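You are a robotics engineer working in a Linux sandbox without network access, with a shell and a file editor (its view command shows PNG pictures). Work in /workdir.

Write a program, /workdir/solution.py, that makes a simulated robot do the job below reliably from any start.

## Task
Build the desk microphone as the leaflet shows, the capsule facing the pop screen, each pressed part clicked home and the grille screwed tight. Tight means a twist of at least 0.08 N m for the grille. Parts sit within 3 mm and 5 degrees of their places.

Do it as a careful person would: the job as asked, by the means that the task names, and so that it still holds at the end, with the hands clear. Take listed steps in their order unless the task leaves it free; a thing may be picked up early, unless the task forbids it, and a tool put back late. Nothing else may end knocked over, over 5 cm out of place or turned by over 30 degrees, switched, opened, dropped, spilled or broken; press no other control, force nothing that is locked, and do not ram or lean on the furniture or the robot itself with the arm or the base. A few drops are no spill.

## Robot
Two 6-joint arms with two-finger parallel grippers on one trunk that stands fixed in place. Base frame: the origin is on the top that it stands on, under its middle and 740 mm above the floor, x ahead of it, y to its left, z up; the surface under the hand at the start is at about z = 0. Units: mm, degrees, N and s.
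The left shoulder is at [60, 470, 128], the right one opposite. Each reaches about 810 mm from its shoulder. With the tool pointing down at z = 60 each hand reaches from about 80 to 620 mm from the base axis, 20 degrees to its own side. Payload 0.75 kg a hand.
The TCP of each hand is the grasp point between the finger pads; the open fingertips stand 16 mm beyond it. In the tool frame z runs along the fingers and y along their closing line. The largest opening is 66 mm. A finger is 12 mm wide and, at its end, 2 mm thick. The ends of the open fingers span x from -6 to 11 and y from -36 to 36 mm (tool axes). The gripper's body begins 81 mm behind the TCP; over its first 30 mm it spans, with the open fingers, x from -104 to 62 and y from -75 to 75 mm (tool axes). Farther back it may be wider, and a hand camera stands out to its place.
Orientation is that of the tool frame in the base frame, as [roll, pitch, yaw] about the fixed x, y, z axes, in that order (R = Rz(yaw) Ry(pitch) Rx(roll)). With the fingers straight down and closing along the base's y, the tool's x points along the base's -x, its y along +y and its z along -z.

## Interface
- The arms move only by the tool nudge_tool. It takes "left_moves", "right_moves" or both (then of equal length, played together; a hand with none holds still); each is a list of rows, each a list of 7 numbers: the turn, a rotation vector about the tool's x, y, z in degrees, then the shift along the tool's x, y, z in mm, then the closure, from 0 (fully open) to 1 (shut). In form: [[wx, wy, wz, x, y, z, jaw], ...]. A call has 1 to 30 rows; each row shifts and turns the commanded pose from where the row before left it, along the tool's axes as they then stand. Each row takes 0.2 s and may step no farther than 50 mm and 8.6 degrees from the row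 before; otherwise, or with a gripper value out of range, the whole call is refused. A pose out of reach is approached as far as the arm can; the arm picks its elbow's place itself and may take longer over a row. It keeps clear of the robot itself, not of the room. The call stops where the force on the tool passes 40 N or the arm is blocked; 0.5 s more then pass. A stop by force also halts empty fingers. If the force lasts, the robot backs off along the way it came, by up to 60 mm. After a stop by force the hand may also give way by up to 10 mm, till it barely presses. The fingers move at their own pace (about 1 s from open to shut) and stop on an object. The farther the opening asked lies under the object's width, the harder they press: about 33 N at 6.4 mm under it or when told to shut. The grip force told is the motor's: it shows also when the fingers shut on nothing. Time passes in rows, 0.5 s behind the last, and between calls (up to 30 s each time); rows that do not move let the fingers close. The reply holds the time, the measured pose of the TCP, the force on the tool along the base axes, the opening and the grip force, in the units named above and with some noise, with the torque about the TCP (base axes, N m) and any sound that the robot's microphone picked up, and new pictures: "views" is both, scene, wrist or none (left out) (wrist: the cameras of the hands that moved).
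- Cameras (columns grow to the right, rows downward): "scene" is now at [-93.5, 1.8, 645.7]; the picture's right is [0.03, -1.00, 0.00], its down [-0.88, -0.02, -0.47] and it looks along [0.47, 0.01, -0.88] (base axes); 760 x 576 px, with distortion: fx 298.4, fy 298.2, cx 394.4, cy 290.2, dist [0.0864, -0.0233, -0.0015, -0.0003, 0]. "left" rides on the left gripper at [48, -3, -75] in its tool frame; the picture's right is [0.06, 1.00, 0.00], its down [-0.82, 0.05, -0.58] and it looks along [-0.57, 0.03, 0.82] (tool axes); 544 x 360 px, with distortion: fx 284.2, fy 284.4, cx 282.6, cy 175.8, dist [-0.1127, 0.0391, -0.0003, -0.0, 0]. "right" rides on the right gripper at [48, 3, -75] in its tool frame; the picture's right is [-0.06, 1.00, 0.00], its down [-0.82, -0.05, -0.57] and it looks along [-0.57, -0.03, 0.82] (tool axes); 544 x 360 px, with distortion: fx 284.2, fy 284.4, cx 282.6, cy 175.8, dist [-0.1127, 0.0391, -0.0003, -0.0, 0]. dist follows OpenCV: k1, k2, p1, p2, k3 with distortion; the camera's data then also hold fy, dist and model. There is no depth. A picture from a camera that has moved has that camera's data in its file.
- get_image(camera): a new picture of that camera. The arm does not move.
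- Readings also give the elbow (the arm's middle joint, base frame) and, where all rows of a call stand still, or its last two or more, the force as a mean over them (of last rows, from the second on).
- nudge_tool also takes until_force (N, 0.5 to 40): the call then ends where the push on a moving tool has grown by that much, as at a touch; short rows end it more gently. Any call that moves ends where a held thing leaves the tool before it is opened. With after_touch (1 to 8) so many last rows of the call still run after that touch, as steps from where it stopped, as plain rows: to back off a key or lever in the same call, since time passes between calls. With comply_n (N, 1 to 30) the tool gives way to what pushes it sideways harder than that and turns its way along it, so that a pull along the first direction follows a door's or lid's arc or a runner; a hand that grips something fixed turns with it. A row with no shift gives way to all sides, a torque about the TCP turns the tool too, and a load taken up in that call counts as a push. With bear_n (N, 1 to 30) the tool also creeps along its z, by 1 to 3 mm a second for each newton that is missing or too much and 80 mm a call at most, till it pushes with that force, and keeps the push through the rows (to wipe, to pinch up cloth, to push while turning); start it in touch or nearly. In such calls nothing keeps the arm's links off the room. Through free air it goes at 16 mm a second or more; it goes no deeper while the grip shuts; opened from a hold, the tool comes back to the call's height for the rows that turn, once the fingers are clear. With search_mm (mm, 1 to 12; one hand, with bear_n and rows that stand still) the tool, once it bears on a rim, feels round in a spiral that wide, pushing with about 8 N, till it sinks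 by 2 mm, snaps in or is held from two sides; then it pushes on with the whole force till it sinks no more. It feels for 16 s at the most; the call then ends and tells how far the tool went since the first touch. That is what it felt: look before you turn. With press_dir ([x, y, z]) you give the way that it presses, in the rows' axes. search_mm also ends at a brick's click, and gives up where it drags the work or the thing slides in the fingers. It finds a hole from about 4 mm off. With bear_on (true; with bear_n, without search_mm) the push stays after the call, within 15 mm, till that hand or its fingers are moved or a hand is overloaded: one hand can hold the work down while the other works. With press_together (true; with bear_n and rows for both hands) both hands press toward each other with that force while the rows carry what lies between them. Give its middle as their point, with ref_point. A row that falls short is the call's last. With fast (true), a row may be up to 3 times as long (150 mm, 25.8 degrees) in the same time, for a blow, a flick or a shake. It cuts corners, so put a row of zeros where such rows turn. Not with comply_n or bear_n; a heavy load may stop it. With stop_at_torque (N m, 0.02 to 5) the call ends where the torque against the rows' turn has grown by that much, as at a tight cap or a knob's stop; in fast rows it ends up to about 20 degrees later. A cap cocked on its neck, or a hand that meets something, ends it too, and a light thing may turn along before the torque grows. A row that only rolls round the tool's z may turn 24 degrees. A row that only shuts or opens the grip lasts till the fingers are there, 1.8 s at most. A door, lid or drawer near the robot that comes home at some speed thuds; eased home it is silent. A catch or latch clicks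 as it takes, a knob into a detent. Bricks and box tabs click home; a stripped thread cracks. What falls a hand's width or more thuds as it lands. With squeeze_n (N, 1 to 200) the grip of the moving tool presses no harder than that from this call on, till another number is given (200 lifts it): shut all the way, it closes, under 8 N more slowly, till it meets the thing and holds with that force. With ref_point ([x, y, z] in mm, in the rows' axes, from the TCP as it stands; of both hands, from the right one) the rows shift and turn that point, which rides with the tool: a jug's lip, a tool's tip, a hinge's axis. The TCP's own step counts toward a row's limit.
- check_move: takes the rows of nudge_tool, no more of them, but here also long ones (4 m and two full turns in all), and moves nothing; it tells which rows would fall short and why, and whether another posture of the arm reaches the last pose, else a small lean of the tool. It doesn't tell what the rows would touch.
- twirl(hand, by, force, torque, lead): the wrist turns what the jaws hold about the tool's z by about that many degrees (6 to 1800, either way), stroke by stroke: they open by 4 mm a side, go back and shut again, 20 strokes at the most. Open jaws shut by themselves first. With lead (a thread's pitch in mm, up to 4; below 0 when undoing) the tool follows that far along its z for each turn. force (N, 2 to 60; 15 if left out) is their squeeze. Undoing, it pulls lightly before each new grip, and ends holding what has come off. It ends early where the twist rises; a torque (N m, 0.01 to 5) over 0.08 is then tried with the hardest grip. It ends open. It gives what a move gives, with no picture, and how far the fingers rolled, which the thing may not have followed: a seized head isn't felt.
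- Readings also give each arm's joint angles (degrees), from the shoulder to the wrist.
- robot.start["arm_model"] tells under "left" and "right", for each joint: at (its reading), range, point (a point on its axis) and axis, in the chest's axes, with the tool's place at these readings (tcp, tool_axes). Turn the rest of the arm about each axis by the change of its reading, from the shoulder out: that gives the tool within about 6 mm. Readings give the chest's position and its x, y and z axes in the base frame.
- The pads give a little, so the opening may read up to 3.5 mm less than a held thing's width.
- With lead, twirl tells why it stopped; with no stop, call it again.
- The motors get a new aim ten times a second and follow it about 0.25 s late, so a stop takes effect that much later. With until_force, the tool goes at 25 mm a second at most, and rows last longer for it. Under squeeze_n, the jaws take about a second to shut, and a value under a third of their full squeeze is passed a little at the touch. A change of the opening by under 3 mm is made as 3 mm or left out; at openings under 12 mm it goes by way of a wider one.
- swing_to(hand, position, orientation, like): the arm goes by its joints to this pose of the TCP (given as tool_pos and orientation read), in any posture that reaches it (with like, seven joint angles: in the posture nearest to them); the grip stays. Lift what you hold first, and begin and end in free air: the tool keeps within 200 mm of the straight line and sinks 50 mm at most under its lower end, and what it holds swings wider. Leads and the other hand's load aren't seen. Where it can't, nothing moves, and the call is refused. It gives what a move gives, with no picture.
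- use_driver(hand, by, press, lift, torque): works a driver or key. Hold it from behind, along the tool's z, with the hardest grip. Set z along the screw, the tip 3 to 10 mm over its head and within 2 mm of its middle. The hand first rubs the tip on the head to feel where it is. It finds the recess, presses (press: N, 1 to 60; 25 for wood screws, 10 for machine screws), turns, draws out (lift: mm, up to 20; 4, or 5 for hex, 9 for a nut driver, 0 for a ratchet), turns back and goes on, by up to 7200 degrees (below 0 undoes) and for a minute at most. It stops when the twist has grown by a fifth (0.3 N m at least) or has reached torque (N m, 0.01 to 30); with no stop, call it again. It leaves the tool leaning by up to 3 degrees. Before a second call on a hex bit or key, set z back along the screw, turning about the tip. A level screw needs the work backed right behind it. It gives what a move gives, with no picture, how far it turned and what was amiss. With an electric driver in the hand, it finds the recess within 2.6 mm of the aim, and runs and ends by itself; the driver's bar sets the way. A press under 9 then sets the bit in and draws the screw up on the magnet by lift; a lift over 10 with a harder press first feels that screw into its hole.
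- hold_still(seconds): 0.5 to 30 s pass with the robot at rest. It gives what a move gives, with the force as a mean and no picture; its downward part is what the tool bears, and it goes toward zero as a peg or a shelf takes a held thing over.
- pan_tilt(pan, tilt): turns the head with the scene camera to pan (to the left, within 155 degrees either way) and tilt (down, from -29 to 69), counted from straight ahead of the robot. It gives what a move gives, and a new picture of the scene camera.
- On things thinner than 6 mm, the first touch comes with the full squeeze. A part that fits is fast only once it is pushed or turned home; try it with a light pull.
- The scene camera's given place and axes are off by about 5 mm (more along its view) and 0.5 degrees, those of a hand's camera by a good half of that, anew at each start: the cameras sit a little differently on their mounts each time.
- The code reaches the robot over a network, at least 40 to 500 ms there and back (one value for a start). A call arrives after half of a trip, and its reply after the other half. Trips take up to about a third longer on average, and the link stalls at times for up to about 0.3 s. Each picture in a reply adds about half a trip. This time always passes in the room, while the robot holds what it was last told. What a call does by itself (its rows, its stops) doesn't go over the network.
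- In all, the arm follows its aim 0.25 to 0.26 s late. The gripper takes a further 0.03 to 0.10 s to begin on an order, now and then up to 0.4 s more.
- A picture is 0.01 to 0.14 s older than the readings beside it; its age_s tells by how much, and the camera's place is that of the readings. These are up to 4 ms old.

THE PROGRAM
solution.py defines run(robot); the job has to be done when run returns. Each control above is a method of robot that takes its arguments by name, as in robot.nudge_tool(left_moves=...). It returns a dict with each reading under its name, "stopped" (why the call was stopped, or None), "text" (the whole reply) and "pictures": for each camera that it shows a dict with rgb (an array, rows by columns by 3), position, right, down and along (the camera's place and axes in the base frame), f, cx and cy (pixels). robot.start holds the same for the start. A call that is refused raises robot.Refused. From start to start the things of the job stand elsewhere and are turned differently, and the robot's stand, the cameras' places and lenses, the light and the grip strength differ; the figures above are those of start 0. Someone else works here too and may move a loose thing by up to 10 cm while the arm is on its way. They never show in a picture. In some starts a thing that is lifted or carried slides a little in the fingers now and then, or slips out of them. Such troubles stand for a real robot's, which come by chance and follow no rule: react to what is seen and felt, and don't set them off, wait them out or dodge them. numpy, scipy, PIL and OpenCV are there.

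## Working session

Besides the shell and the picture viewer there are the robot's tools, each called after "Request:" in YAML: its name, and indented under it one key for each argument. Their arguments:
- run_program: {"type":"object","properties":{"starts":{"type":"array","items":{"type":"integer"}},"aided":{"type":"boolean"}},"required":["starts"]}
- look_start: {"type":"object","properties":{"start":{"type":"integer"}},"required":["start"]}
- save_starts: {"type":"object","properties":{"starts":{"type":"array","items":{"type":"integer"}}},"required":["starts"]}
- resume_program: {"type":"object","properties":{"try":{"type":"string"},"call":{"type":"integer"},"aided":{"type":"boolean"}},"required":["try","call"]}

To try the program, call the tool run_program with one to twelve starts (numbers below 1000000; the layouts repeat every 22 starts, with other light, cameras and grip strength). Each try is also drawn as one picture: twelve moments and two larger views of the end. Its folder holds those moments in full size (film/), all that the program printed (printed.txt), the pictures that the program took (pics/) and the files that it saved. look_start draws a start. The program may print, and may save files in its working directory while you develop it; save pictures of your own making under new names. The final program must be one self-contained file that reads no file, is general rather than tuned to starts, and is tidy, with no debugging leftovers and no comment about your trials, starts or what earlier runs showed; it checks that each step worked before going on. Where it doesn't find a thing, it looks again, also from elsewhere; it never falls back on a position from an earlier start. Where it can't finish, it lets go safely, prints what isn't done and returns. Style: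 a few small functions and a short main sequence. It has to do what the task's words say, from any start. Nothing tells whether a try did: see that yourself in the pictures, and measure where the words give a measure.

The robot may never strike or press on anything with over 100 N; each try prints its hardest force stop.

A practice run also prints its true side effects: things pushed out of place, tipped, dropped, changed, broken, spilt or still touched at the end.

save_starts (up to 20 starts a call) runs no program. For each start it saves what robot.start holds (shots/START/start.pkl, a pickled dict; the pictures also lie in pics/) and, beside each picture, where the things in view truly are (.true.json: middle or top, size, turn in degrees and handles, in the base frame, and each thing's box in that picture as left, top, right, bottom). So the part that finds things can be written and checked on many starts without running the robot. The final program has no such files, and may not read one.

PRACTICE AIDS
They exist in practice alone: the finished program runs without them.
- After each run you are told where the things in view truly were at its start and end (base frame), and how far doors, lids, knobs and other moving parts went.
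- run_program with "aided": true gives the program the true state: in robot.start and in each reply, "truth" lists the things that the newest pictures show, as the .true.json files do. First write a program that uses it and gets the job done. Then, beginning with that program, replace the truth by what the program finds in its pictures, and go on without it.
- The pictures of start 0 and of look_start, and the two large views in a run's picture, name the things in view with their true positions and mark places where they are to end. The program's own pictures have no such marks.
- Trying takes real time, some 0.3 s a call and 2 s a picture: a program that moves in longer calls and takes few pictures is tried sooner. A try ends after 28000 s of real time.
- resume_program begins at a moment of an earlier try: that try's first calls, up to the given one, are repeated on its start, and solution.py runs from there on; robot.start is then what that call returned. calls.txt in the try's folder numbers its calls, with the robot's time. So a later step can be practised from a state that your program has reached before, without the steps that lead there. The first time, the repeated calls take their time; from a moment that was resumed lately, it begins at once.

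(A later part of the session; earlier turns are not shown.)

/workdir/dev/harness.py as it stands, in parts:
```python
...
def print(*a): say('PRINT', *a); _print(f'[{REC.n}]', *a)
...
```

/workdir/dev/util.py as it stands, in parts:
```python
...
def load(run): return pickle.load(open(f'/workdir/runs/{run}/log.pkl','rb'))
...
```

```bash
cd /workdir; python3 - <<'EOF'
import pickle
L=pickle.load(open('runs/022_start4/calls.pkl','rb'))
for i in list(range(30,58))+list(range(62,82)):
    n,k,r=L[i]
    if n=='check_move': print(i+1,list(k)[0],len(list(k.values())[0]),r['text'][:330].replace('\n',' | '))
EOF
cat runs/022_start7/dev.txt; python3 - <<'EOF'
import pickle
s=pickle.load(open('/workdir/shots/7/start.pkl','rb'))
print(s['text'][:900])
EOF
```

```text
31 right_moves 21 every row is in reach
34 right_moves 16 right hand would fall short: row 8, 9, 10, 11, 12, 13, 14, 15, 16 (row 8: the arm would meet the robot's body; short by 20.0 mm and 3.0 degrees; another posture of the arm reaches the last pose)
35 right_moves 16 right hand would fall short: row 8, 9, 10, 11, 12, 13, 14, 15, 16 (row 8: the arm would meet the robot's body; short by 39.0 mm and 5.0 degrees; another posture of the arm reaches the last pose)
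36 right_moves 16 right hand would fall short: row 9, 10, 11, 12, 13, 14, 15, 16 (row 9: the arm would meet the robot's body; short by 78.0 mm and 10.0 degrees; no clear posture reaches the last pose from here; it does with the tool turned by [12.0, -8.0, -4.0] degrees about the base axes)
37 right_moves 16 right hand would fall short: row 8, 9, 10, 11, 12, 13, 14, 15, 16 (row 8: the arm would meet the robot's body; short by 27.0 mm and 3.0 degrees; another posture of the arm reaches the last pose)
38 right_moves 16 right hand would fall short: row 8, 9, 10, 11, 12, 13, 14, 15, 16 (row 8: the arm would meet the robot's body; short by 6.0 mm and 1.0 degrees; another posture of the arm reaches the last pose)
39 right_moves 16 right hand would fall short: row 8, 9, 10, 11, 12, 13, 14, 15, 16 (row 8: the arm would meet the robot's body; short by 12.0 mm and 1.0 degrees; another posture of the arm reaches the last pose)
40 right_moves 16 right hand would fall short: row 8, 9, 10, 11, 12, 13, 14, 15, 16 (row 8: the arm would meet the robot's body; short by 12.0 mm and 1.0 degrees; another posture of the arm reaches the last pose)
41 right_moves 16 right hand would fall short: row 8, 9, 10, 11, 12, 13, 14, 15, 16 (row 8: the arm would meet the robot's body; short by 28.0 mm and 4.0 degrees; another posture of the arm reaches the last pose)
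42 right_moves 16 right hand would fall short: row 8, 9, 10, 11, 12, 13, 14, 15, 16 (row 8: the arm would meet the robot's body; short by 40.0 mm and 5.0 degrees; another posture of the arm reaches the last pose)
43 right_moves 16 right hand would fall short: row 8, 9, 10, 11, 12, 13, 14, 15, 16 (row 8: the arm would meet the robot's body; short by 44.0 mm and 5.0 degrees; another posture of the arm reaches the last pose)
44 right_moves 16 right hand would fall short: row 8, 9, 10, 11, 12, 13, 14, 15, 16 (row 8: the arm would meet the robot's body; short by 19.0 mm and 2.0 degrees; another posture of the arm reaches the last pose)
45 right_moves 16 right hand would fall short: row 10, 11, 12, 13, 14, 15, 16 (row 10: the arm would meet the robot's body; short by 27.0 mm and 4.0 degrees; no clear posture reaches the last pose from here; it does with the tool turned by [11.0, 10.0, 1.0] degrees about the base axes)
46 right_moves 16 right hand would fall short: row 9, 10, 11, 12, 13, 14, 15, 16 (row 9: the arm would meet the robot's body; short by 10.0 mm and 1.0 degrees; another posture of the arm reaches the last pose)
47 right_moves 16 right hand would fall short: row 5, 6, 8, 9, 10, 11, 12, 13, 14, 15, 16 (row 5: the arm would meet the robot's body; short by 64.0 mm and 16.0 degrees; another posture of the arm reaches the last pose)
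48 right_moves 16 right hand would fall short: row 9, 10, 11, 12, 13, 14, 15, 16 (row 9: the arm would meet the robot's body; short by 9.0 mm and 1.0 degrees; another posture of the arm reaches the last pose)
49 right_moves 16 right hand would fall short: row 5, 8, 9, 10, 11, 12, 13, 14, 15, 16 (row 5: the arm would meet the robot's body; short by 8.0 mm and 2.0 degrees; another posture of the arm reaches the last pose)
50 right_moves 16 right hand would fall short: row 8, 9, 10, 11, 12, 13, 14, 15, 16 (row 8: the arm would meet the robot's body; short by 21.0 mm and 3.0 degrees; another posture of the arm reaches the last pose)
51 right_moves 16 right hand would fall short: row 8, 9, 10, 11, 12, 13, 14, 15, 16 (row 8: the arm would meet the robot's body; short by 17.0 mm and 2.0 degrees; another posture of the arm reaches the last pose)
52 right_moves 16 right hand would fall short: row 8, 9, 10, 11, 12, 13, 14, 15, 16 (row 8: the arm would meet the robot's body; short by 38.0 mm and 5.0 degrees; another posture of the arm reaches the last pose)
53 right_moves 16 right hand would fall short: row 8, 9, 10, 11, 12, 13, 14, 15, 16 (row 8: the arm would meet the robot's body; short by 52.0 mm and 6.0 degrees; another posture of the arm reaches the last pose)
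54 right_moves 16 right hand would fall short: row 8, 9, 10, 11, 12, 13, 14, 15, 16 (row 8: the arm would meet the robot's body; short by 20.0 mm and 3.0 degrees; another posture of the arm reaches the last pose)
55 right_moves 16 right hand would fall short: row 9, 10, 11, 12, 13, 14, 15, 16 (row 9: the arm would meet the robot's body; short by 78.0 mm and 10.0 degrees; no clear posture reaches the last pose from here; it does with the tool turned by [12.0, -8.0, -4.0] degrees about the base axes)
56 right_moves 16 right hand would fall short: row 8, 9, 10, 11, 12, 13, 14, 15, 16 (row 8: the arm would meet the robot's body; short by 39.0 mm and 5.0 degrees; another posture of the arm reaches the last pose)
57 left_moves 16 left hand would fall short: row 10, 11, 12, 13, 14, 15, 16 (row 10: the arm would meet the robot's body; short by 16.0 mm and 1.0 degrees; no clear posture reaches the last pose from here)
58 left_moves 16 left hand would fall short: row 10, 11, 12, 13, 14, 15, 16 (row 10: the arm would meet the robot's body; short by 10.0 mm and 1.0 degrees; no clear posture reaches the last pose from here)
63 right_moves 21 every row is in reach
66 right_moves 16 right hand would fall short: row 8, 9, 10, 11, 12, 13, 14, 15, 16 (row 8: the arm would meet the robot's body; short by 23.0 mm and 3.0 degrees; another posture of the arm reaches the last pose)
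67 right_moves 16 right hand would fall short: row 5, 6, 8, 9, 10, 11, 12, 13, 14, 15, 16 (row 5: the arm would meet the robot's body; short by 33.0 mm and 8.0 degrees; another posture of the arm reaches the last pose)
68 right_moves 16 right hand would fall short: row 8, 9, 10, 11, 12, 13, 14, 15, 16 (row 8: the arm would meet the robot's body; short by 26.0 mm and 3.0 degrees; another posture of the arm reaches the last pose)
69 right_moves 16 right hand would fall short: row 9, 10, 11, 12, 13, 14, 15, 16 (row 9: the arm would meet the robot's body; short by 90.0 mm and 12.0 degrees; no clear posture reaches the last pose from here; it does with the tool turned by [12.0, -9.0, -4.0] degrees about the base axes)
70 right_moves 16 right hand would fall short: row 8, 9, 10, 11, 12, 13, 14, 15, 16 (row 8: the arm would meet the robot's body; short by 29.0 mm and 4.0 degrees; another posture of the arm reaches the last pose)
71 right_moves 16 right hand would fall short: row 8, 9, 10, 11, 12, 13, 14, 15, 16 (row 8: the arm would meet the robot's body; short by 12.0 mm and 1.0 degrees; another posture of the arm reaches the last pose)
72 right_moves 16 right hand would fall short: row 8, 9, 10, 11, 12, 13, 14, 15, 16 (row 8: the arm would meet the robot's body; short by 11.0 mm and 1.0 degrees; another posture of the arm reaches the last pose)
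73 right_moves 16 right hand would fall short: row 8, 9, 10, 11, 12, 13, 14, 15, 16 (row 8: the arm would meet the robot's body; short by 45.0 mm and 6.0 degrees; another posture of the arm reaches the last pose)
74 right_moves 16 right hand would fall short: row 8, 9, 10, 11, 12, 13, 14, 15, 16 (row 8: the arm would meet the robot's body; short by 47.0 mm and 6.0 degrees; another posture of the arm reaches the last pose)
75 right_moves 16 right hand would fall short: row 8, 9, 10, 11, 12, 13, 14, 15, 16 (row 8: the arm would meet the robot's body; short by 25.0 mm and 3.0 degrees; another posture of the arm reaches the last pose)
76 right_moves 16 right hand would fall short: row 8, 9, 10, 11, 12, 13, 14, 15, 16 (row 8: the arm would meet the robot's body; short by 6.0 mm and 1.0 degrees; another posture of the arm reaches the last pose)
77 right_moves 16 right hand would fall short: row 10, 11, 12, 13, 14, 15, 16 (row 10: the arm would meet the robot's body; short by 36.0 mm and 5.0 degrees; no clear posture reaches the last pose from here; it does with the tool turned by [12.0, 9.0, 1.0] degrees about the base axes)
78 right_moves 16 right hand would fall short: row 9, 10, 11, 12, 13, 14, 15, 16 (row 9: the arm would meet the robot's body; short by 17.0 mm and 2.0 degrees; another posture of the arm reaches the last pose)
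79 right_moves 16 right hand would fall short: row 4, 5, 6, 7, 8, 9, 10, 11 (row 4: the arm would meet the robot's body; short by 15.0 mm and 4.0 degrees; another posture of the arm reaches the last pose)
80 right_moves 16 every row is in reach
81 right_moves 12 every row is in reach
[2 4] PRINT Stopped: the right arm does not reach far enough. Not fitted: gain knob, stem tube, rubber damper, bottom cup, circuit board, brass band, body sleeve, capsule deck, capsule, grille, pop screen
time: 0.0
left_tool_pos: [367.5, 296.0, 225.8]
left_orientation: [179.8, -0.5, -180.0]
left_contact_force: [0.8, -0.1, 0.6]
left_moment: [0.04, -0.04, -0.01]
left_opening: 66.1
left_grasp_force: 0.1
left_joint angles: [29.5, -0.8, 0.0, 91.4, 0.1, 90.0, 29.4]
left_elbow: [108.1, 443.0, 428.8]
right_tool_pos: [282.3, -68.1, 266.4]
right_orientation: [-179.3, -0.3, -179.9]
right_contact_force: [-0.5, -0.2, -1.5]
right_moment: [-0.02, -0.04, -0.02]
right_opening: 66.1
right_grasp_force: 0.1
right_joint angles: [61.1, 23.7, 0.0, 49.4, 0.0, 107.7, 61.0]
right_elbow: [144.9, -316.9, 378.9]
chest position: [-0.1, -0.0, 128.2]
chest axes: [[1.0, 0.0004, 0.0], [-0.0004, 1.0, 0.0], [0.0, 0.0, 1.0]]
head pan, tilt: [-11.8, 67.1]
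```

```bash
cd /workdir; grep -v "settle off\|press off\|check_hold" runs/022_start0/dev.txt | cut -c1-220 | sed -n '/==== 9/,$p'
```

```text
[475 736] ==== 9 grille
[475 736]  LOCATE grille
[478 743]    head 0 69
[478 743]   survey foot:0.36/4 leaflet:0.49/30 rack:0.57/6 screen:0.60/6 grille:0.47/28!!
[478 743]  INSPECT grille
[482 747]     search grille 0.40 at [ 387. -390.   25.] lean 90 miss 8
[482 747]   fit177 look grille q=0.41 d [-0.    0.    0.    0.    0.01  0.  ] prior [4.  0.2 0.2 0.6 3.9 3.1] 0.3s
[484 747]   plan 5.3 right w49 tip None tilt 21 75 [ 29.  -1. 135. -29.  31. 119.] [55. 42. 63. 72. 92. 79.] to [198.  50. 183.]
[484 747]  PICK grille
[487 760]   fit178 look grille q=0.30 d [-0.36  0.03 -0.04 -0.27 -0.82  0.2 ] prior [1.  0.2 0.2 0.7 0.8 0.7] 0.2s
[491 767]     grip 0 -> 48.6 33.3
[493 771]  FIT_ON grille
[496 782]   fit185 look foot q=0.48 d [-0.04 -0.04 -0.01 -0.   -0.38 -0.08] prior [0.2 0.2 0.2 0.8 0.8 0.8] 0.8s
[499 788]   fit189 look foot q=0.52 d [ 0.05 -0.06  0.02  0.02  0.02  0.1 ] prior [0.2 0.2 0.2 0.5 0.5 0.7] 0.8s
[503 799]     press 13.7
[514 809]   fit193 look foot q=0.56 d [ 0.08 -0.07  0.05  0.18 -0.11 -0.04] prior [0.2 0.2 0.3 0.6 0.6 0.7] 1.0s
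[516 813]     grip 64.5 -> 64.5 0.1
[518 816]     grip 66 -> 64.5 0.0
[519 816]   fit194 look foot q=0.59 d [ 0.07 -0.08  0.03 -0.17  0.22 -0.44] prior [0.2 0.2 0.3 0.5 0.5 0.7] 0.2s
[519 816]   fit195 look grille q=0.59 d [-0.14 -0.05  0.01 -0.05  0.29  0.02] prior [2.  2.  1.5 1.8 1.7 1.6] 0.3s
[519 816]    seated True home False [-0.55 -2.36 -0.17  0.15  0.36  3.66]
[519 816]  SCREW_DOWN grille
[525 828]   fit196 look foot q=0.55 d [ 0.06  0.01 -0.01 -0.05 -0.16  0.01] prior [0.2 0.2 0.3 0.7 0.7 0.6] 0.2s
[525 828]   fit197 look grille q=0.38 d [ 0.07  0.38  0.    0.05 -0.06 -0.33] prior [0.6 1.2 1.5 0.8 0.7 0.9] 0.2s
[531 911]    twirl None 720.0
[532 961]    twirl the twist at the wrist rose to the torque asked for 371.0
[533 974]    twirl the twist at the wrist rose to the torque asked for 13.0
[534 987]    twirl the twist at the wrist rose to the torque asked for 0.0
[536 989]     grip 81.7 -> 65.7 0.0
[538 992]     grip 66 -> 65.7 0.1
[538 992]   JOINED grille {'centre': [189.0, 56.0, 184.0], 'size': [50.0, 50.0, 65.0], 'yaw': -13.0}
[538 992] ==== 10 pop screen
[538 992]  LOCATE pop screen
[541 997]    head 0 69
[541 997]   survey foot:0.32/2 leaflet:0.45/30 rack:0.57/6 screen:0.65/6
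[541 997]  INSPECT pop screen
[545 1002]     search pop screen 0.61 at [ 293. -251.    6.] lean 0 miss 6
[545 1002]   fit198 look pop screen q=0.69 d [ 0.09 -0.05  0.01  0.09 -0.15  0.01] prior [0.2 0.2 4.  3.1 3.2 0.8] 0.3s
[547 1002]   plan 1.3 right w14 tip None tilt 45 45 [ 56.  28.  98. -20.  93. -16.] [ 51.  23. 103.  56.  52.  77.] to [247. -31.  59.]
[547 1002]  PICK pop screen
[550 1015]   fit199 look pop screen q=0.52 d [ 0.03  0.01  0.13 -0.2  -0.32 -0.05] prior [0.2 0.2 0.9 0.9 0.7 0.6] 0.3s
[554 1021]     grip 0 -> 12.9 32.1
[556 1025]  FIT_ON pop screen
[559 1033]   fit206 look foot q=0.10 d [ 0.01  0.   -0.    0.    0.09 -0.08] prior [0.2 0.2 0.2 0.6 0.8 0.8] 0.9s
[559 1033] PRINT Trying again: the foot is not where it was.
[559 1033]  LOCATE pop screen
[562 1040]    head 0 69
[562 1040]   survey foot:0.33/2 leaflet:0.47/30 rack:0.58/6 screen:NONE
[562 1040]  INSPECT foot
[566 1046]   fit207 look foot q=0.55 d [ 0.01 -0.21 -4.86  5.04  5.1  -0.  ] prior [0.2 0.2 3.  5.1 5.  0.8] 1.8s
[568 1046]   plan 1.3 right w12.9 tip None tilt 4 46 [ -1. -15.  91.   1. 104.  -1.] [ 53.  21. 108.  61.  46.  77.] to [234. -31.  59.]
[568 1046]  FIT_ON pop screen
[573 1058]   fit211 look foot q=0.72 d [ 0.06  0.02  0.1   0.51  1.05 -0.28] prior [0.2 0.2 0.4 1.  1.  0.8] 0.9s
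[576 1064]   fit215 look foot q=0.65 d [ 0.01  0.    0.08 -0.17  0.05 -0.04] prior [0.2 0.2 0.3 0.5 0.5 0.6] 0.2s
[577 1068]     press 17.0
[587 1076]    SOUND snap
[591 1080]   fit219 look foot q=0.66 d [-0.   -0.    0.07  0.06  0.17  0.16] prior [0.2 0.2 0.3 0.5 0.6 0.6] 0.9s
[593 1084]     grip 28.9 -> 28.9 0.0
[595 1087]     grip 66 -> 65.9 0.0
[596 1088]   fit220 look foot q=0.59 d [ 0.01  0.01  0.05 -0.26  0.12 -0.3 ] prior [0.2 0.2 0.3 0.5 0.5 0.6] 0.2s
[596 1088]   fit221 look pop screen q=0.33 d [-0.68 -0.35  0.07  0.67 -0.71 -0.14] prior [2.  2.  1.5 3.7 3.7 1.6] 0.3s
[596 1088]    seated True home True [-0.69 -0.55 -0.15  2.58 -0.78  0.05]
[596 1088]   JOINED pop screen {'centre': [236.0, -26.0, 122.0], 'size': [14.0, 93.0, 206.0], 'yaw': 119.0}
```

```bash
cd /workdir; cut -c1-200 runs/022_start10/dev.txt | sed -n '/==== 0/,/==== 1/p' | awk '/check_hold/{c++; if(c%3!=1) next} {print}' | grep -v "search" | head -150
```

```text
[28 70] ==== 0 gain knob
[28 70]  LOCATE gain knob
[29 82]    head 0 69
[29 82]   survey foot:0.65/2 leaflet:0.43/24 rack:0.58/3 screen:0.74/4 sleeve:0.80/3 deck:0.67/3 band:0.72/1 board:0.53/3 damper:0.80/2 capsule:0.58/5 knob:0.76/1 grille:0.37/9 cup:0.48/3 tube:0.61/4
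[29 82]  INSPECT gain knob
[33 90]   fit6 look gain knob q=0.75 d [0.   0.01 0.01 0.01 0.02 0.03] prior [0.3 0.4 0.6 4.  4.  0.7] 0.2s
[37 90]   plan 3.7 left w23 tip None tilt 30 30 [ 84.  11. 125.  44.  30. -81.] [ 61.   3. 132.  42.  32. -81.] to [171. 124.  42.]
[37 90]  PICK gain knob
[40 96]   fit7 look gain knob q=0.62 d [-0.01  0.02  0.04  0.03 -0.2   0.22] prior [0.4 0.3 0.6 0.9 0.8 0.8] 0.2s
[42 101]       settle off [-0.72 -1.51 -0.85] rot [-0.3  0.1 -0.2] F [-0.5  2.6  1.2] op 38.9
[43 103]       settle off [-0.42  0.04  0.43] rot [ 0.2 -0.1  0.3] F [1.2 2.  1.2] op 38.9
[45 106]     grip 0 -> 21.8 32.5
[46 107]   fit8 check_hold gain knob q=0.40 d [ 0.1   0.16  0.15 -0.15 -0.06  0.43] prior [1.4 1.  2.2 0.9 0.7 0.8] 0.1s
[47 109]  FIT_ON gain knob
[50 113]   fit11 check_hold gain knob q=0.43 d [ 0.04 -0.08 -0.    0.06  0.01 -0.11] prior [0.4 0.6 0.3 0.5 0.3 0.5] 0.1s
[50 113]   fit14 look foot q=0.64 d [-0.16  0.02  0.04 -0.3   0.33 -0.28] prior [0.4 0.3 0.3 1.2 1.  0.7] 0.3s
[53 118]   fit15 check_hold gain knob q=0.50 d [-0.01  0.03 -0.   -0.01 -0.    0.03] prior [0.4 0.6 0.3 0.5 0.3 0.5] 0.1s
[53 118]   fit18 look foot q=0.65 d [-0.02 -0.01  0.    0.08  0.18  0.01] prior [0.3 0.2 0.2 0.6 0.5 0.5] 0.2s
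[54 122]       settle off [-0.2   0.55  0.89] rot [-0.2 -0.2 -0.1] F [ 0.3 -0.4  1.6] op 21.8
[55 124]       settle off [ 0.37 -0.65 -0.61] rot [0.1 0.1 0.1] F [-0.3  0.6  1.5] op 21.8
[56 127]       settle off [ 0.84 -0.55  0.6 ] rot [ 0.1  0.  -0. ] F [ 1.4 -1.1  1. ] op 21.8
[57 129]       settle off [-0.71 -0.03 -0.  ] rot [ 0.  -0.1  0.1] F [-0.7 -0.5  1.9] op 21.8
[58 132]       settle off [-0.34  0.02 -0.11] rot [ 0. -0. -0.] F [ 0.5 -0.6  1.9] op 21.8
[58 132]     press 11.9
[59 133]       press off [ 0.12  0.38 10.89] rot [-0.1 -0.1 -0.2] F [0.2 2.4 8. ] op 21.8
[60 134]       press off [ 0.2   0.34 10.79] rot [-0.1 -0.2 -0.3] F [ 0.6  4.4 10.3] op 21.8
[61 135]       press off [ 0.2   0.35 10.69] rot [-0.1 -0.2 -0.4] F [ 0.2  1.7 10.6] op 21.8
[62 136]       press off [0.17 0.68 9.87] rot [-0.2 -0.1 -0.2] F [ 0.6  1.6 11.8] op 21.8
[63 137]       press off [0.28 0.76 9.78] rot [-0.1 -0.1 -0. ] F [ 0.6  2.7 13.8] op 21.8
[67 142]   fit19 check_hold gain knob q=0.45 d [ 0.06 -0.1   0.    0.01  0.01  0.04] prior [0.4 0.6 0.3 0.5 0.3 0.5] 0.1s
[67 142]   fit22 look foot q=0.59 d [0.02 0.   0.04 0.03 0.06 0.12] prior [0.3 0.2 0.3 0.6 0.5 0.5] 0.2s
[69 145]   fit23 check_hold gain knob q=0.47 d [ 0.05 -0.08  0.    0.03  0.02 -0.01] prior [0.4 0.6 0.3 0.5 0.3 0.5] 0.1s
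[69 145]   fit26 look foot q=0.65 d [-0.   -0.02  0.    0.05  0.15  0.04] prior [0.3 0.2 0.3 0.6 0.4 0.5] 0.2s
[70 149]       settle off [ 0.5   0.26 -1.68] rot [0.1 0.3 0.2] F [1.1 2.3 6.4] op 21.8
[71 151]       settle off [-0.03 -0.71  0.01] rot [-0.1 -0.  -0.1] F [ 0.  -0.1  1.7] op 21.8
[72 154]       settle off [-0.43  0.77  0.75] rot [ 0.1 -0.2  0.2] F [ 0.4 -0.5  2.4] op 21.8
[73 156]       settle off [ 0.41 -0.12 -0.06] rot [ 0.1 -0.  -0.2] F [-0.6  0.   2.1] op 21.8
[73 156]     press 11.9
[74 157]       press off [ 0.33 -0.52 10.83] rot [-0.1 -0.1 -0.1] F [ 1.3 -1.1  2. ] op 21.8
[75 158]       press off [ 0.33 -0.85 10.82] rot [-0.1 -0.2 -0.2] F [ 1.4  3.1 10. ] op 21.8
[76 159]       press off [ 0.07 -1.12 10.82] rot [-0.2 -0.4 -0.2] F [ 1.4  0.4 12.8] op 21.8
[77 160]       press off [ 0.04 -1.12 10.82] rot [-0.2 -0.4 -0.3] F [ 1.1  0.1 17.4] op 21.8
[80 164]   fit27 check_hold gain knob q=0.47 d [ 0.06 -0.1   0.    0.02  0.01  0.03] prior [0.4 0.6 0.3 0.5 0.3 0.5] 0.1s
[80 164]   fit30 look foot q=0.58 d [-0.04  0.04 -0.01 -0.06 -0.43 -0.17] prior [0.3 0.2 0.3 0.6 0.5 0.5] 0.2s
[82 167]   fit31 check_hold gain knob q=0.51 d [ 0.05 -0.08  0.    0.02  0.01  0.  ] prior [0.4 0.6 0.3 0.5 0.3 0.5] 0.2s
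[82 167]   fit34 look foot q=0.63 d [-0.01 -0.    0.01  0.05  0.09 -0.  ] prior [0.3 0.2 0.3 0.6 0.4 0.5] 0.2s
[83 171]       settle off [-0.84 -0.63 -0.4 ] rot [ 0.3 -0.1  0.4] F [ 0.6 -0.6  0.4] op 21.8
[84 174]       settle off [ 0.15  0.15 -0.62] rot [-0.1 -0.2 -0.3] F [-0.1 -0.5  1.9] op 21.8
[84 174]     press 11.4
[85 175]       press off [ 0.1   0.13 10.58] rot [-0.  -0.2 -0.2] F [ 0.1  8.2 12.6] op 21.8
[86 176]       press off [-0.15  0.33 10.37] rot [-0.1  0.  -0.4] F [-1.4  4.6 14.9] op 21.8
[87 177]       press off [-0.18  0.41 10.27] rot [-0.1  0.  -0.1] F [-2.6  4.5 15.3] op 21.8
[91 181]   fit35 check_hold gain knob q=0.39 d [ 0.08 -0.13  0.    0.    0.01  0.06] prior [0.4 0.6 0.3 0.5 0.3 0.5] 0.1s
[91 181]   fit38 look foot q=0.63 d [ 0.01  0.01 -0.01 -0.02  0.05 -0.08] prior [0.3 0.2 0.3 0.6 0.5 0.5] 0.2s
[93 185]   fit39 check_hold gain knob q=0.50 d [ 0.01 -0.01 -0.    0.01  0.    0.01] prior [0.4 0.6 0.3 0.5 0.3 0.5] 0.1s
[93 185]   fit42 look foot q=0.65 d [-0.01 -0.01  0.02  0.02  0.25 -0.01] prior [0.3 0.2 0.3 0.6 0.4 0.5] 0.2s
[94 188]       settle off [-0.35  0.21 -0.57] rot [ 0.3 -0.1 -0.2] F [ 0.2 -0.1  1.6] op 21.8
[94 188]     press 11.4
[95 189]       press off [ 0.76 -1.29 10.92] rot [-0.2 -0.3 -0.2] F [-0.3  2.5  6.7] op 21.8
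[96 190]       press off [ 0.77 -1.42 10.92] rot [-0.3 -0.4 -0.3] F [-0.1  4.  14.7] op 21.8
[97 192]       press off [ 0.63 -1.81 10.6 ] rot [-0.4 -0.4 -0.2] F [ 0.4 -0.1 15.9] op 21.8
[101 196]   fit43 check_hold gain knob q=0.39 d [ 0.03 -0.06  0.   -0.05 -0.01  0.02] prior [0.4 0.6 0.3 0.5 0.3 0.5] 0.1s
[101 196]   fit46 look foot q=0.65 d [-0.   -0.01  0.    0.03  0.03  0.02] prior [0.2 0.2 0.3 0.6 0.5 0.5] 0.2s
[103 199]   fit47 check_hold gain knob q=0.48 d [ 0.02 -0.03 -0.    0.02 -0.   -0.01] prior [0.4 0.6 0.3 0.5 0.3 0.5] 0.1s
[103 199]   fit50 look foot q=0.63 d [-0.02  0.01  0.02  0.02 -0.11  0.1 ] prior [0.2 0.2 0.3 0.6 0.4 0.5] 0.2s
[104 203]       settle off [ 0.75  0.55 -1.75] rot [ 0.2 -0.2 -0.1] F [-0.8  0.3  3. ] op 21.8
[105 205]       settle off [0.25 0.16 0.41] rot [-0.1  0.1 -0.3] F [0.6 0.4 1.5] op 21.8
[105 205]     press 12.4
[106 206]       press off [ 0.39 -0.6   9.98] rot [-0.1  0.   0.1] F [0.8 0.7 3.7] op 21.8
[107 208]       press off [ 0.33 -0.75  9.9 ] rot [-0.1 -0.4  0.1] F [-1.   7.5 14. ] op 21.8
[108 209]       press off [ 0.16 -1.06  9.69] rot [-0.3 -0.5 -0.1] F [-0.7  6.3 17. ] op 21.8
[109 210]       press off [-0.29  0.59  5.55] rot [ 0.   0.2 -0.1] F [ 0.8 -8.1  3.3] op 21.8
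[110 211]       press off [-0.44 -0.05  2.74] rot [ 0.1  0.1 -0. ] F [0.1 0.6 6.4] op 21.8
[111 212]       press off [-0.42 -0.2   2.65] rot [0.2 0.  0.1] F [-1.5  9.7 13.8] op 21.8
[112 213]    SOUND snap
[112 213]       press off [-0.51 -0.13  1.64] rot [-0.1 -0.4 -0.1] F [ 0.4  3.2 18.6] op 21.8 heard: snap
[116 217]   fit51 check_hold gain knob q=0.50 d [ 0.08 -0.13 -0.   -0.08 -0.05  0.26] prior [0.4 0.6 0.3 0.5 0.3 0.5] 0.1s
[116 217]   fit54 look foot q=0.45 d [-0.02 -0.   -0.02 -0.   -0.02  0.09] prior [0.2 0.2 0.3 0.6 0.5 0.5] 0.3s
[118 221]     grip 37.8 -> 38.0 0.1
[120 225]     grip 66 -> 65.7 0.1
[121 226]   fit55 look foot q=0.56 d [-0.02  0.02 -0.02 -0.   -0.   -0.05] prior [0.2 0.2 0.3 0.6 0.5 0.5] 0.3s
[121 226]   fit56 look gain knob q=0.47 d [-0.08  0.35 -0.01 -0.19 -0.05 -0.64] prior [2.  2.  1.5 2.3 2.1 1.6] 0.2s
[121 226]    seated True home True [-0.27  0.42  0.47  0.82  0.49  1.16]
[121 226]   JOINED gain knob {'centre': [172.0, 124.0, 29.0], 'size': [23.0, 23.0, 17.0], 'yaw': 138.0}
[121 226] ==== 1 stem tube
```

```bash
cd /workdir; python3 - <<'EOF'
import pickle,glob,numpy as np
for n in range(40):
    s=pickle.load(open(f'/workdir/shots/{n}/start.pkl','rb'))
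    print(n,s['left_tool_pos'],s['right_tool_pos'],np.round(s['left_joint angles']),np.round(s['right_joint angles']))
EOF
```

```text
0 [333.5, 475.1, 304.1] [396.3, -470.3, 204.7] [ -1. -14.   0.  91.  -0. 104.  -1.] [ 0. -4.  0. 99. -0. 85.  0.]
1 [307.7, 409.0, 353.4] [396.2, -469.4, 204.8] [ 14. -15.   0.  81.   0. 114.  14.] [ 0. -4.  0. 99.  0. 85. -0.]
2 [290.0, 204.3, 317.0] [282.0, -68.1, 289.6] [ 49.   2.   0.  71.   0. 108.  49.] [ 61.  26.   0.  41.   0. 114.  61.]
3 [296.5, 194.7, 285.9] [341.0, -95.1, 223.3] [ 49.   2.   0.  76.   0. 102.  49.] [53. 23.  0. 58.  0. 99. 53.]
4 [343.5, 362.2, 290.7] [395.8, -470.4, 204.8] [ 21.  -9.   0.  88.  -0. 102.  21.] [ 0. -4.  0. 99. -0. 85. -0.]
5 [304.1, 183.0, 253.9] [325.1, -141.4, 249.5] [50.  4.  0. 80.  0. 96. 50.] [51. 14.  0. 68.  0. 99. 51.]
6 [396.0, 364.9, 225.6] [290.3, -5.9, 222.9] [17. -1.  0. 92. -0. 90. 17.] [ 64.  40.   0.  29.   0. 111.  64.]
7 [367.5, 296.0, 225.8] [282.3, -68.1, 266.4] [30. -1.  0. 91.  0. 90. 29.] [ 61.  24.   0.  49.   0. 108.  61.]
8 [333.1, 404.8, 267.6] [396.0, -469.8, 204.1] [ 13. -14.   0.  98.   0.  97.  13.] [ 0. -4.  0. 99. -0. 85. -0.]
9 [334.0, 118.4, 223.7] [325.1, -141.3, 248.3] [52. 18.  0. 66.  0. 96. 52.] [51. 13.  0. 69.  0. 99. 51.]
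10 [272.8, 376.1, 330.7] [396.2, -469.7, 204.5] [ 24. -20.   0.  91.   0. 110.  24.] [ 0. -4.  0. 99. -0. 85. -0.]
11 [291.9, 200.9, 282.5] [343.6, -85.3, 222.3] [ 49.   0.   0.  79.   0. 101.  49.] [ 54.  26.   0.  54.  -0. 100.  54.]
12 [377.0, 413.2, 248.6] [395.6, -470.2, 204.3] [10. -7.  0. 94. -0. 94. 10.] [ 0. -4.  0. 99. -0. 85. -0.]
13 [306.7, 285.8, 332.0] [349.5, -59.1, 223.6] [ 37.  -6.   0.  77.  -0. 110.  37.] [ 55.  34.   0.  41.  -0. 106.  55.]
14 [296.5, 295.8, 331.2] [289.9, -11.7, 222.6] [ 36.  -9.   0.  80.   0. 109.  36.] [ 63.  38.   0.  34.   0. 109.  63.]
15 [284.9, 359.9, 330.5] [395.7, -469.8, 204.9] [ 26. -17.   0.  88.  -0. 110.  26.] [ 0. -4.  0. 99. -0. 85.  0.]
16 [356.3, 410.2, 302.4] [395.8, -469.5, 204.8] [ 11.  -9.   0.  86.  -0. 104.  11.] [ 0. -4.  0. 99.  0. 85.  0.]
17 [308.9, 320.8, 286.7] [395.8, -469.6, 205.0] [ 31. -12.   0.  92.  -0. 101.  31.] [ 0. -4.  0. 99.  0. 85.  0.]
18 [278.8, 80.9, 271.7] [302.8, -183.3, 296.3] [ 61.  20.   0.  53.   0. 107.  60.] [ 50.   5.   0.  70.   0. 105.  50.]
19 [309.7, 173.2, 269.1] [287.3, -42.3, 261.8] [ 50.   7.   0.  74.   0. 100.  50.] [ 62.  32.   0.  37.   0. 112.  62.]
20 [321.3, 148.9, 225.5] [365.2, -204.4, 225.6] [51. 11.  0. 76.  0. 93. 51.] [41.  9.  0. 79.  0. 93. 41.]
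21 [324.7, 142.4, 225.0] [336.2, -112.4, 224.8] [51. 13.  0. 74.  0. 94. 51.] [52. 19.  0. 64.  0. 97. 52.]
22 [325.3, 419.7, 276.8] [396.4, -470.4, 204.7] [ 11. -16.   0.  98.  -0.  99.  11.] [ 0. -4.  0. 99. -0. 85.  0.]
23 [305.0, 465.8, 274.7] [290.5, 0.6, 222.9] [  1. -21.   0. 102.   0.  99.   1.] [ 64.  44.   0.  22.   0. 115.  64.]
24 [384.9, 250.9, 225.3] [280.4, -73.8, 224.1] [34.  7.  0. 82.  0. 92. 34.] [61. 20.  0. 64.  0. 97. 61.]
25 [345.7, 236.1, 254.1] [349.2, -60.6, 222.8] [39.  2.  0. 82.  0. 96. 39.] [ 55.  33.   0.  42.   0. 105.  55.]
26 [339.0, 445.0, 250.8] [395.8, -470.3, 204.7] [  5. -14.   0. 101.  -0.  94.   5.] [ 0. -4.  0. 99. -0. 85. -0.]
27 [315.6, 161.8, 224.4] [340.7, -95.0, 223.3] [50.  8.  0. 80.  0. 92. 50.] [53. 23.  0. 58.  0. 99. 53.]
28 [277.1, 221.3, 316.9] [353.2, -33.1, 223.3] [ 49.  -3.   0.  76.   0. 107.  49.] [ 56.  48.   0.  14.   0. 118.  56.]
29 [405.7, 351.6, 256.9] [344.5, -84.3, 224.0] [19.  2.  0. 82.  0. 96. 19.] [ 54.  26.   0.  53.   0. 101.  54.]
30 [282.6, 308.7, 335.3] [395.9, -469.7, 204.0] [ 36. -12.   0.  82.   0. 110.  36.] [ 0. -4.  0. 99. -0. 85. -0.]
31 [332.4, 121.9, 223.6] [313.9, -165.1, 250.9] [52. 17.  0. 68.  0. 96. 52.] [50.  8.  0. 76.  0. 97. 50.]
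32 [251.5, 334.3, 344.7] [396.0, -469.5, 204.3] [ 35. -19.   0.  87.   0. 113.  35.] [ 0. -4.  0. 99. -0. 85. -0.]
33 [362.2, 209.2, 224.1] [276.5, -89.0, 272.7] [41.  8.  0. 80.  0. 92. 41.] [ 60.  18.   0.  56.  -0. 106.  60.]
34 [300.8, 358.2, 288.6] [395.6, -470.2, 204.1] [ 25. -16.   0.  96.  -0. 101.  25.] [ 0. -4.  0. 99. -0. 85. -0.]
35 [294.2, 298.3, 326.2] [288.1, -37.1, 258.8] [ 36. -10.   0.  82.   0. 108.  36.] [ 62.  33.   0.  35.  -0. 112.  62.]
36 [383.6, 353.6, 226.3] [289.5, -18.6, 222.7] [20. -3.  0. 94.  0. 90. 20.] [ 63.  35.   0.  39.   0. 107.  63.]
37 [285.2, 306.7, 331.9] [395.8, -469.7, 204.9] [ 36. -12.   0.  83.  -0. 110.  36.] [ 0. -4.  0. 99. -0. 85.  0.]
38 [325.9, 332.8, 260.8] [395.7, -469.5, 204.6] [ 27. -11.   0.  96.   0.  96.  27.] [ 0. -4.  0. 99.  0. 85.  0.]
39 [394.3, 407.1, 254.8] [290.1, -1.5, 223.5] [11. -3.  0. 88. -0. 95. 11.] [ 64.  43.   0.  24.   0. 114.  64.]
```

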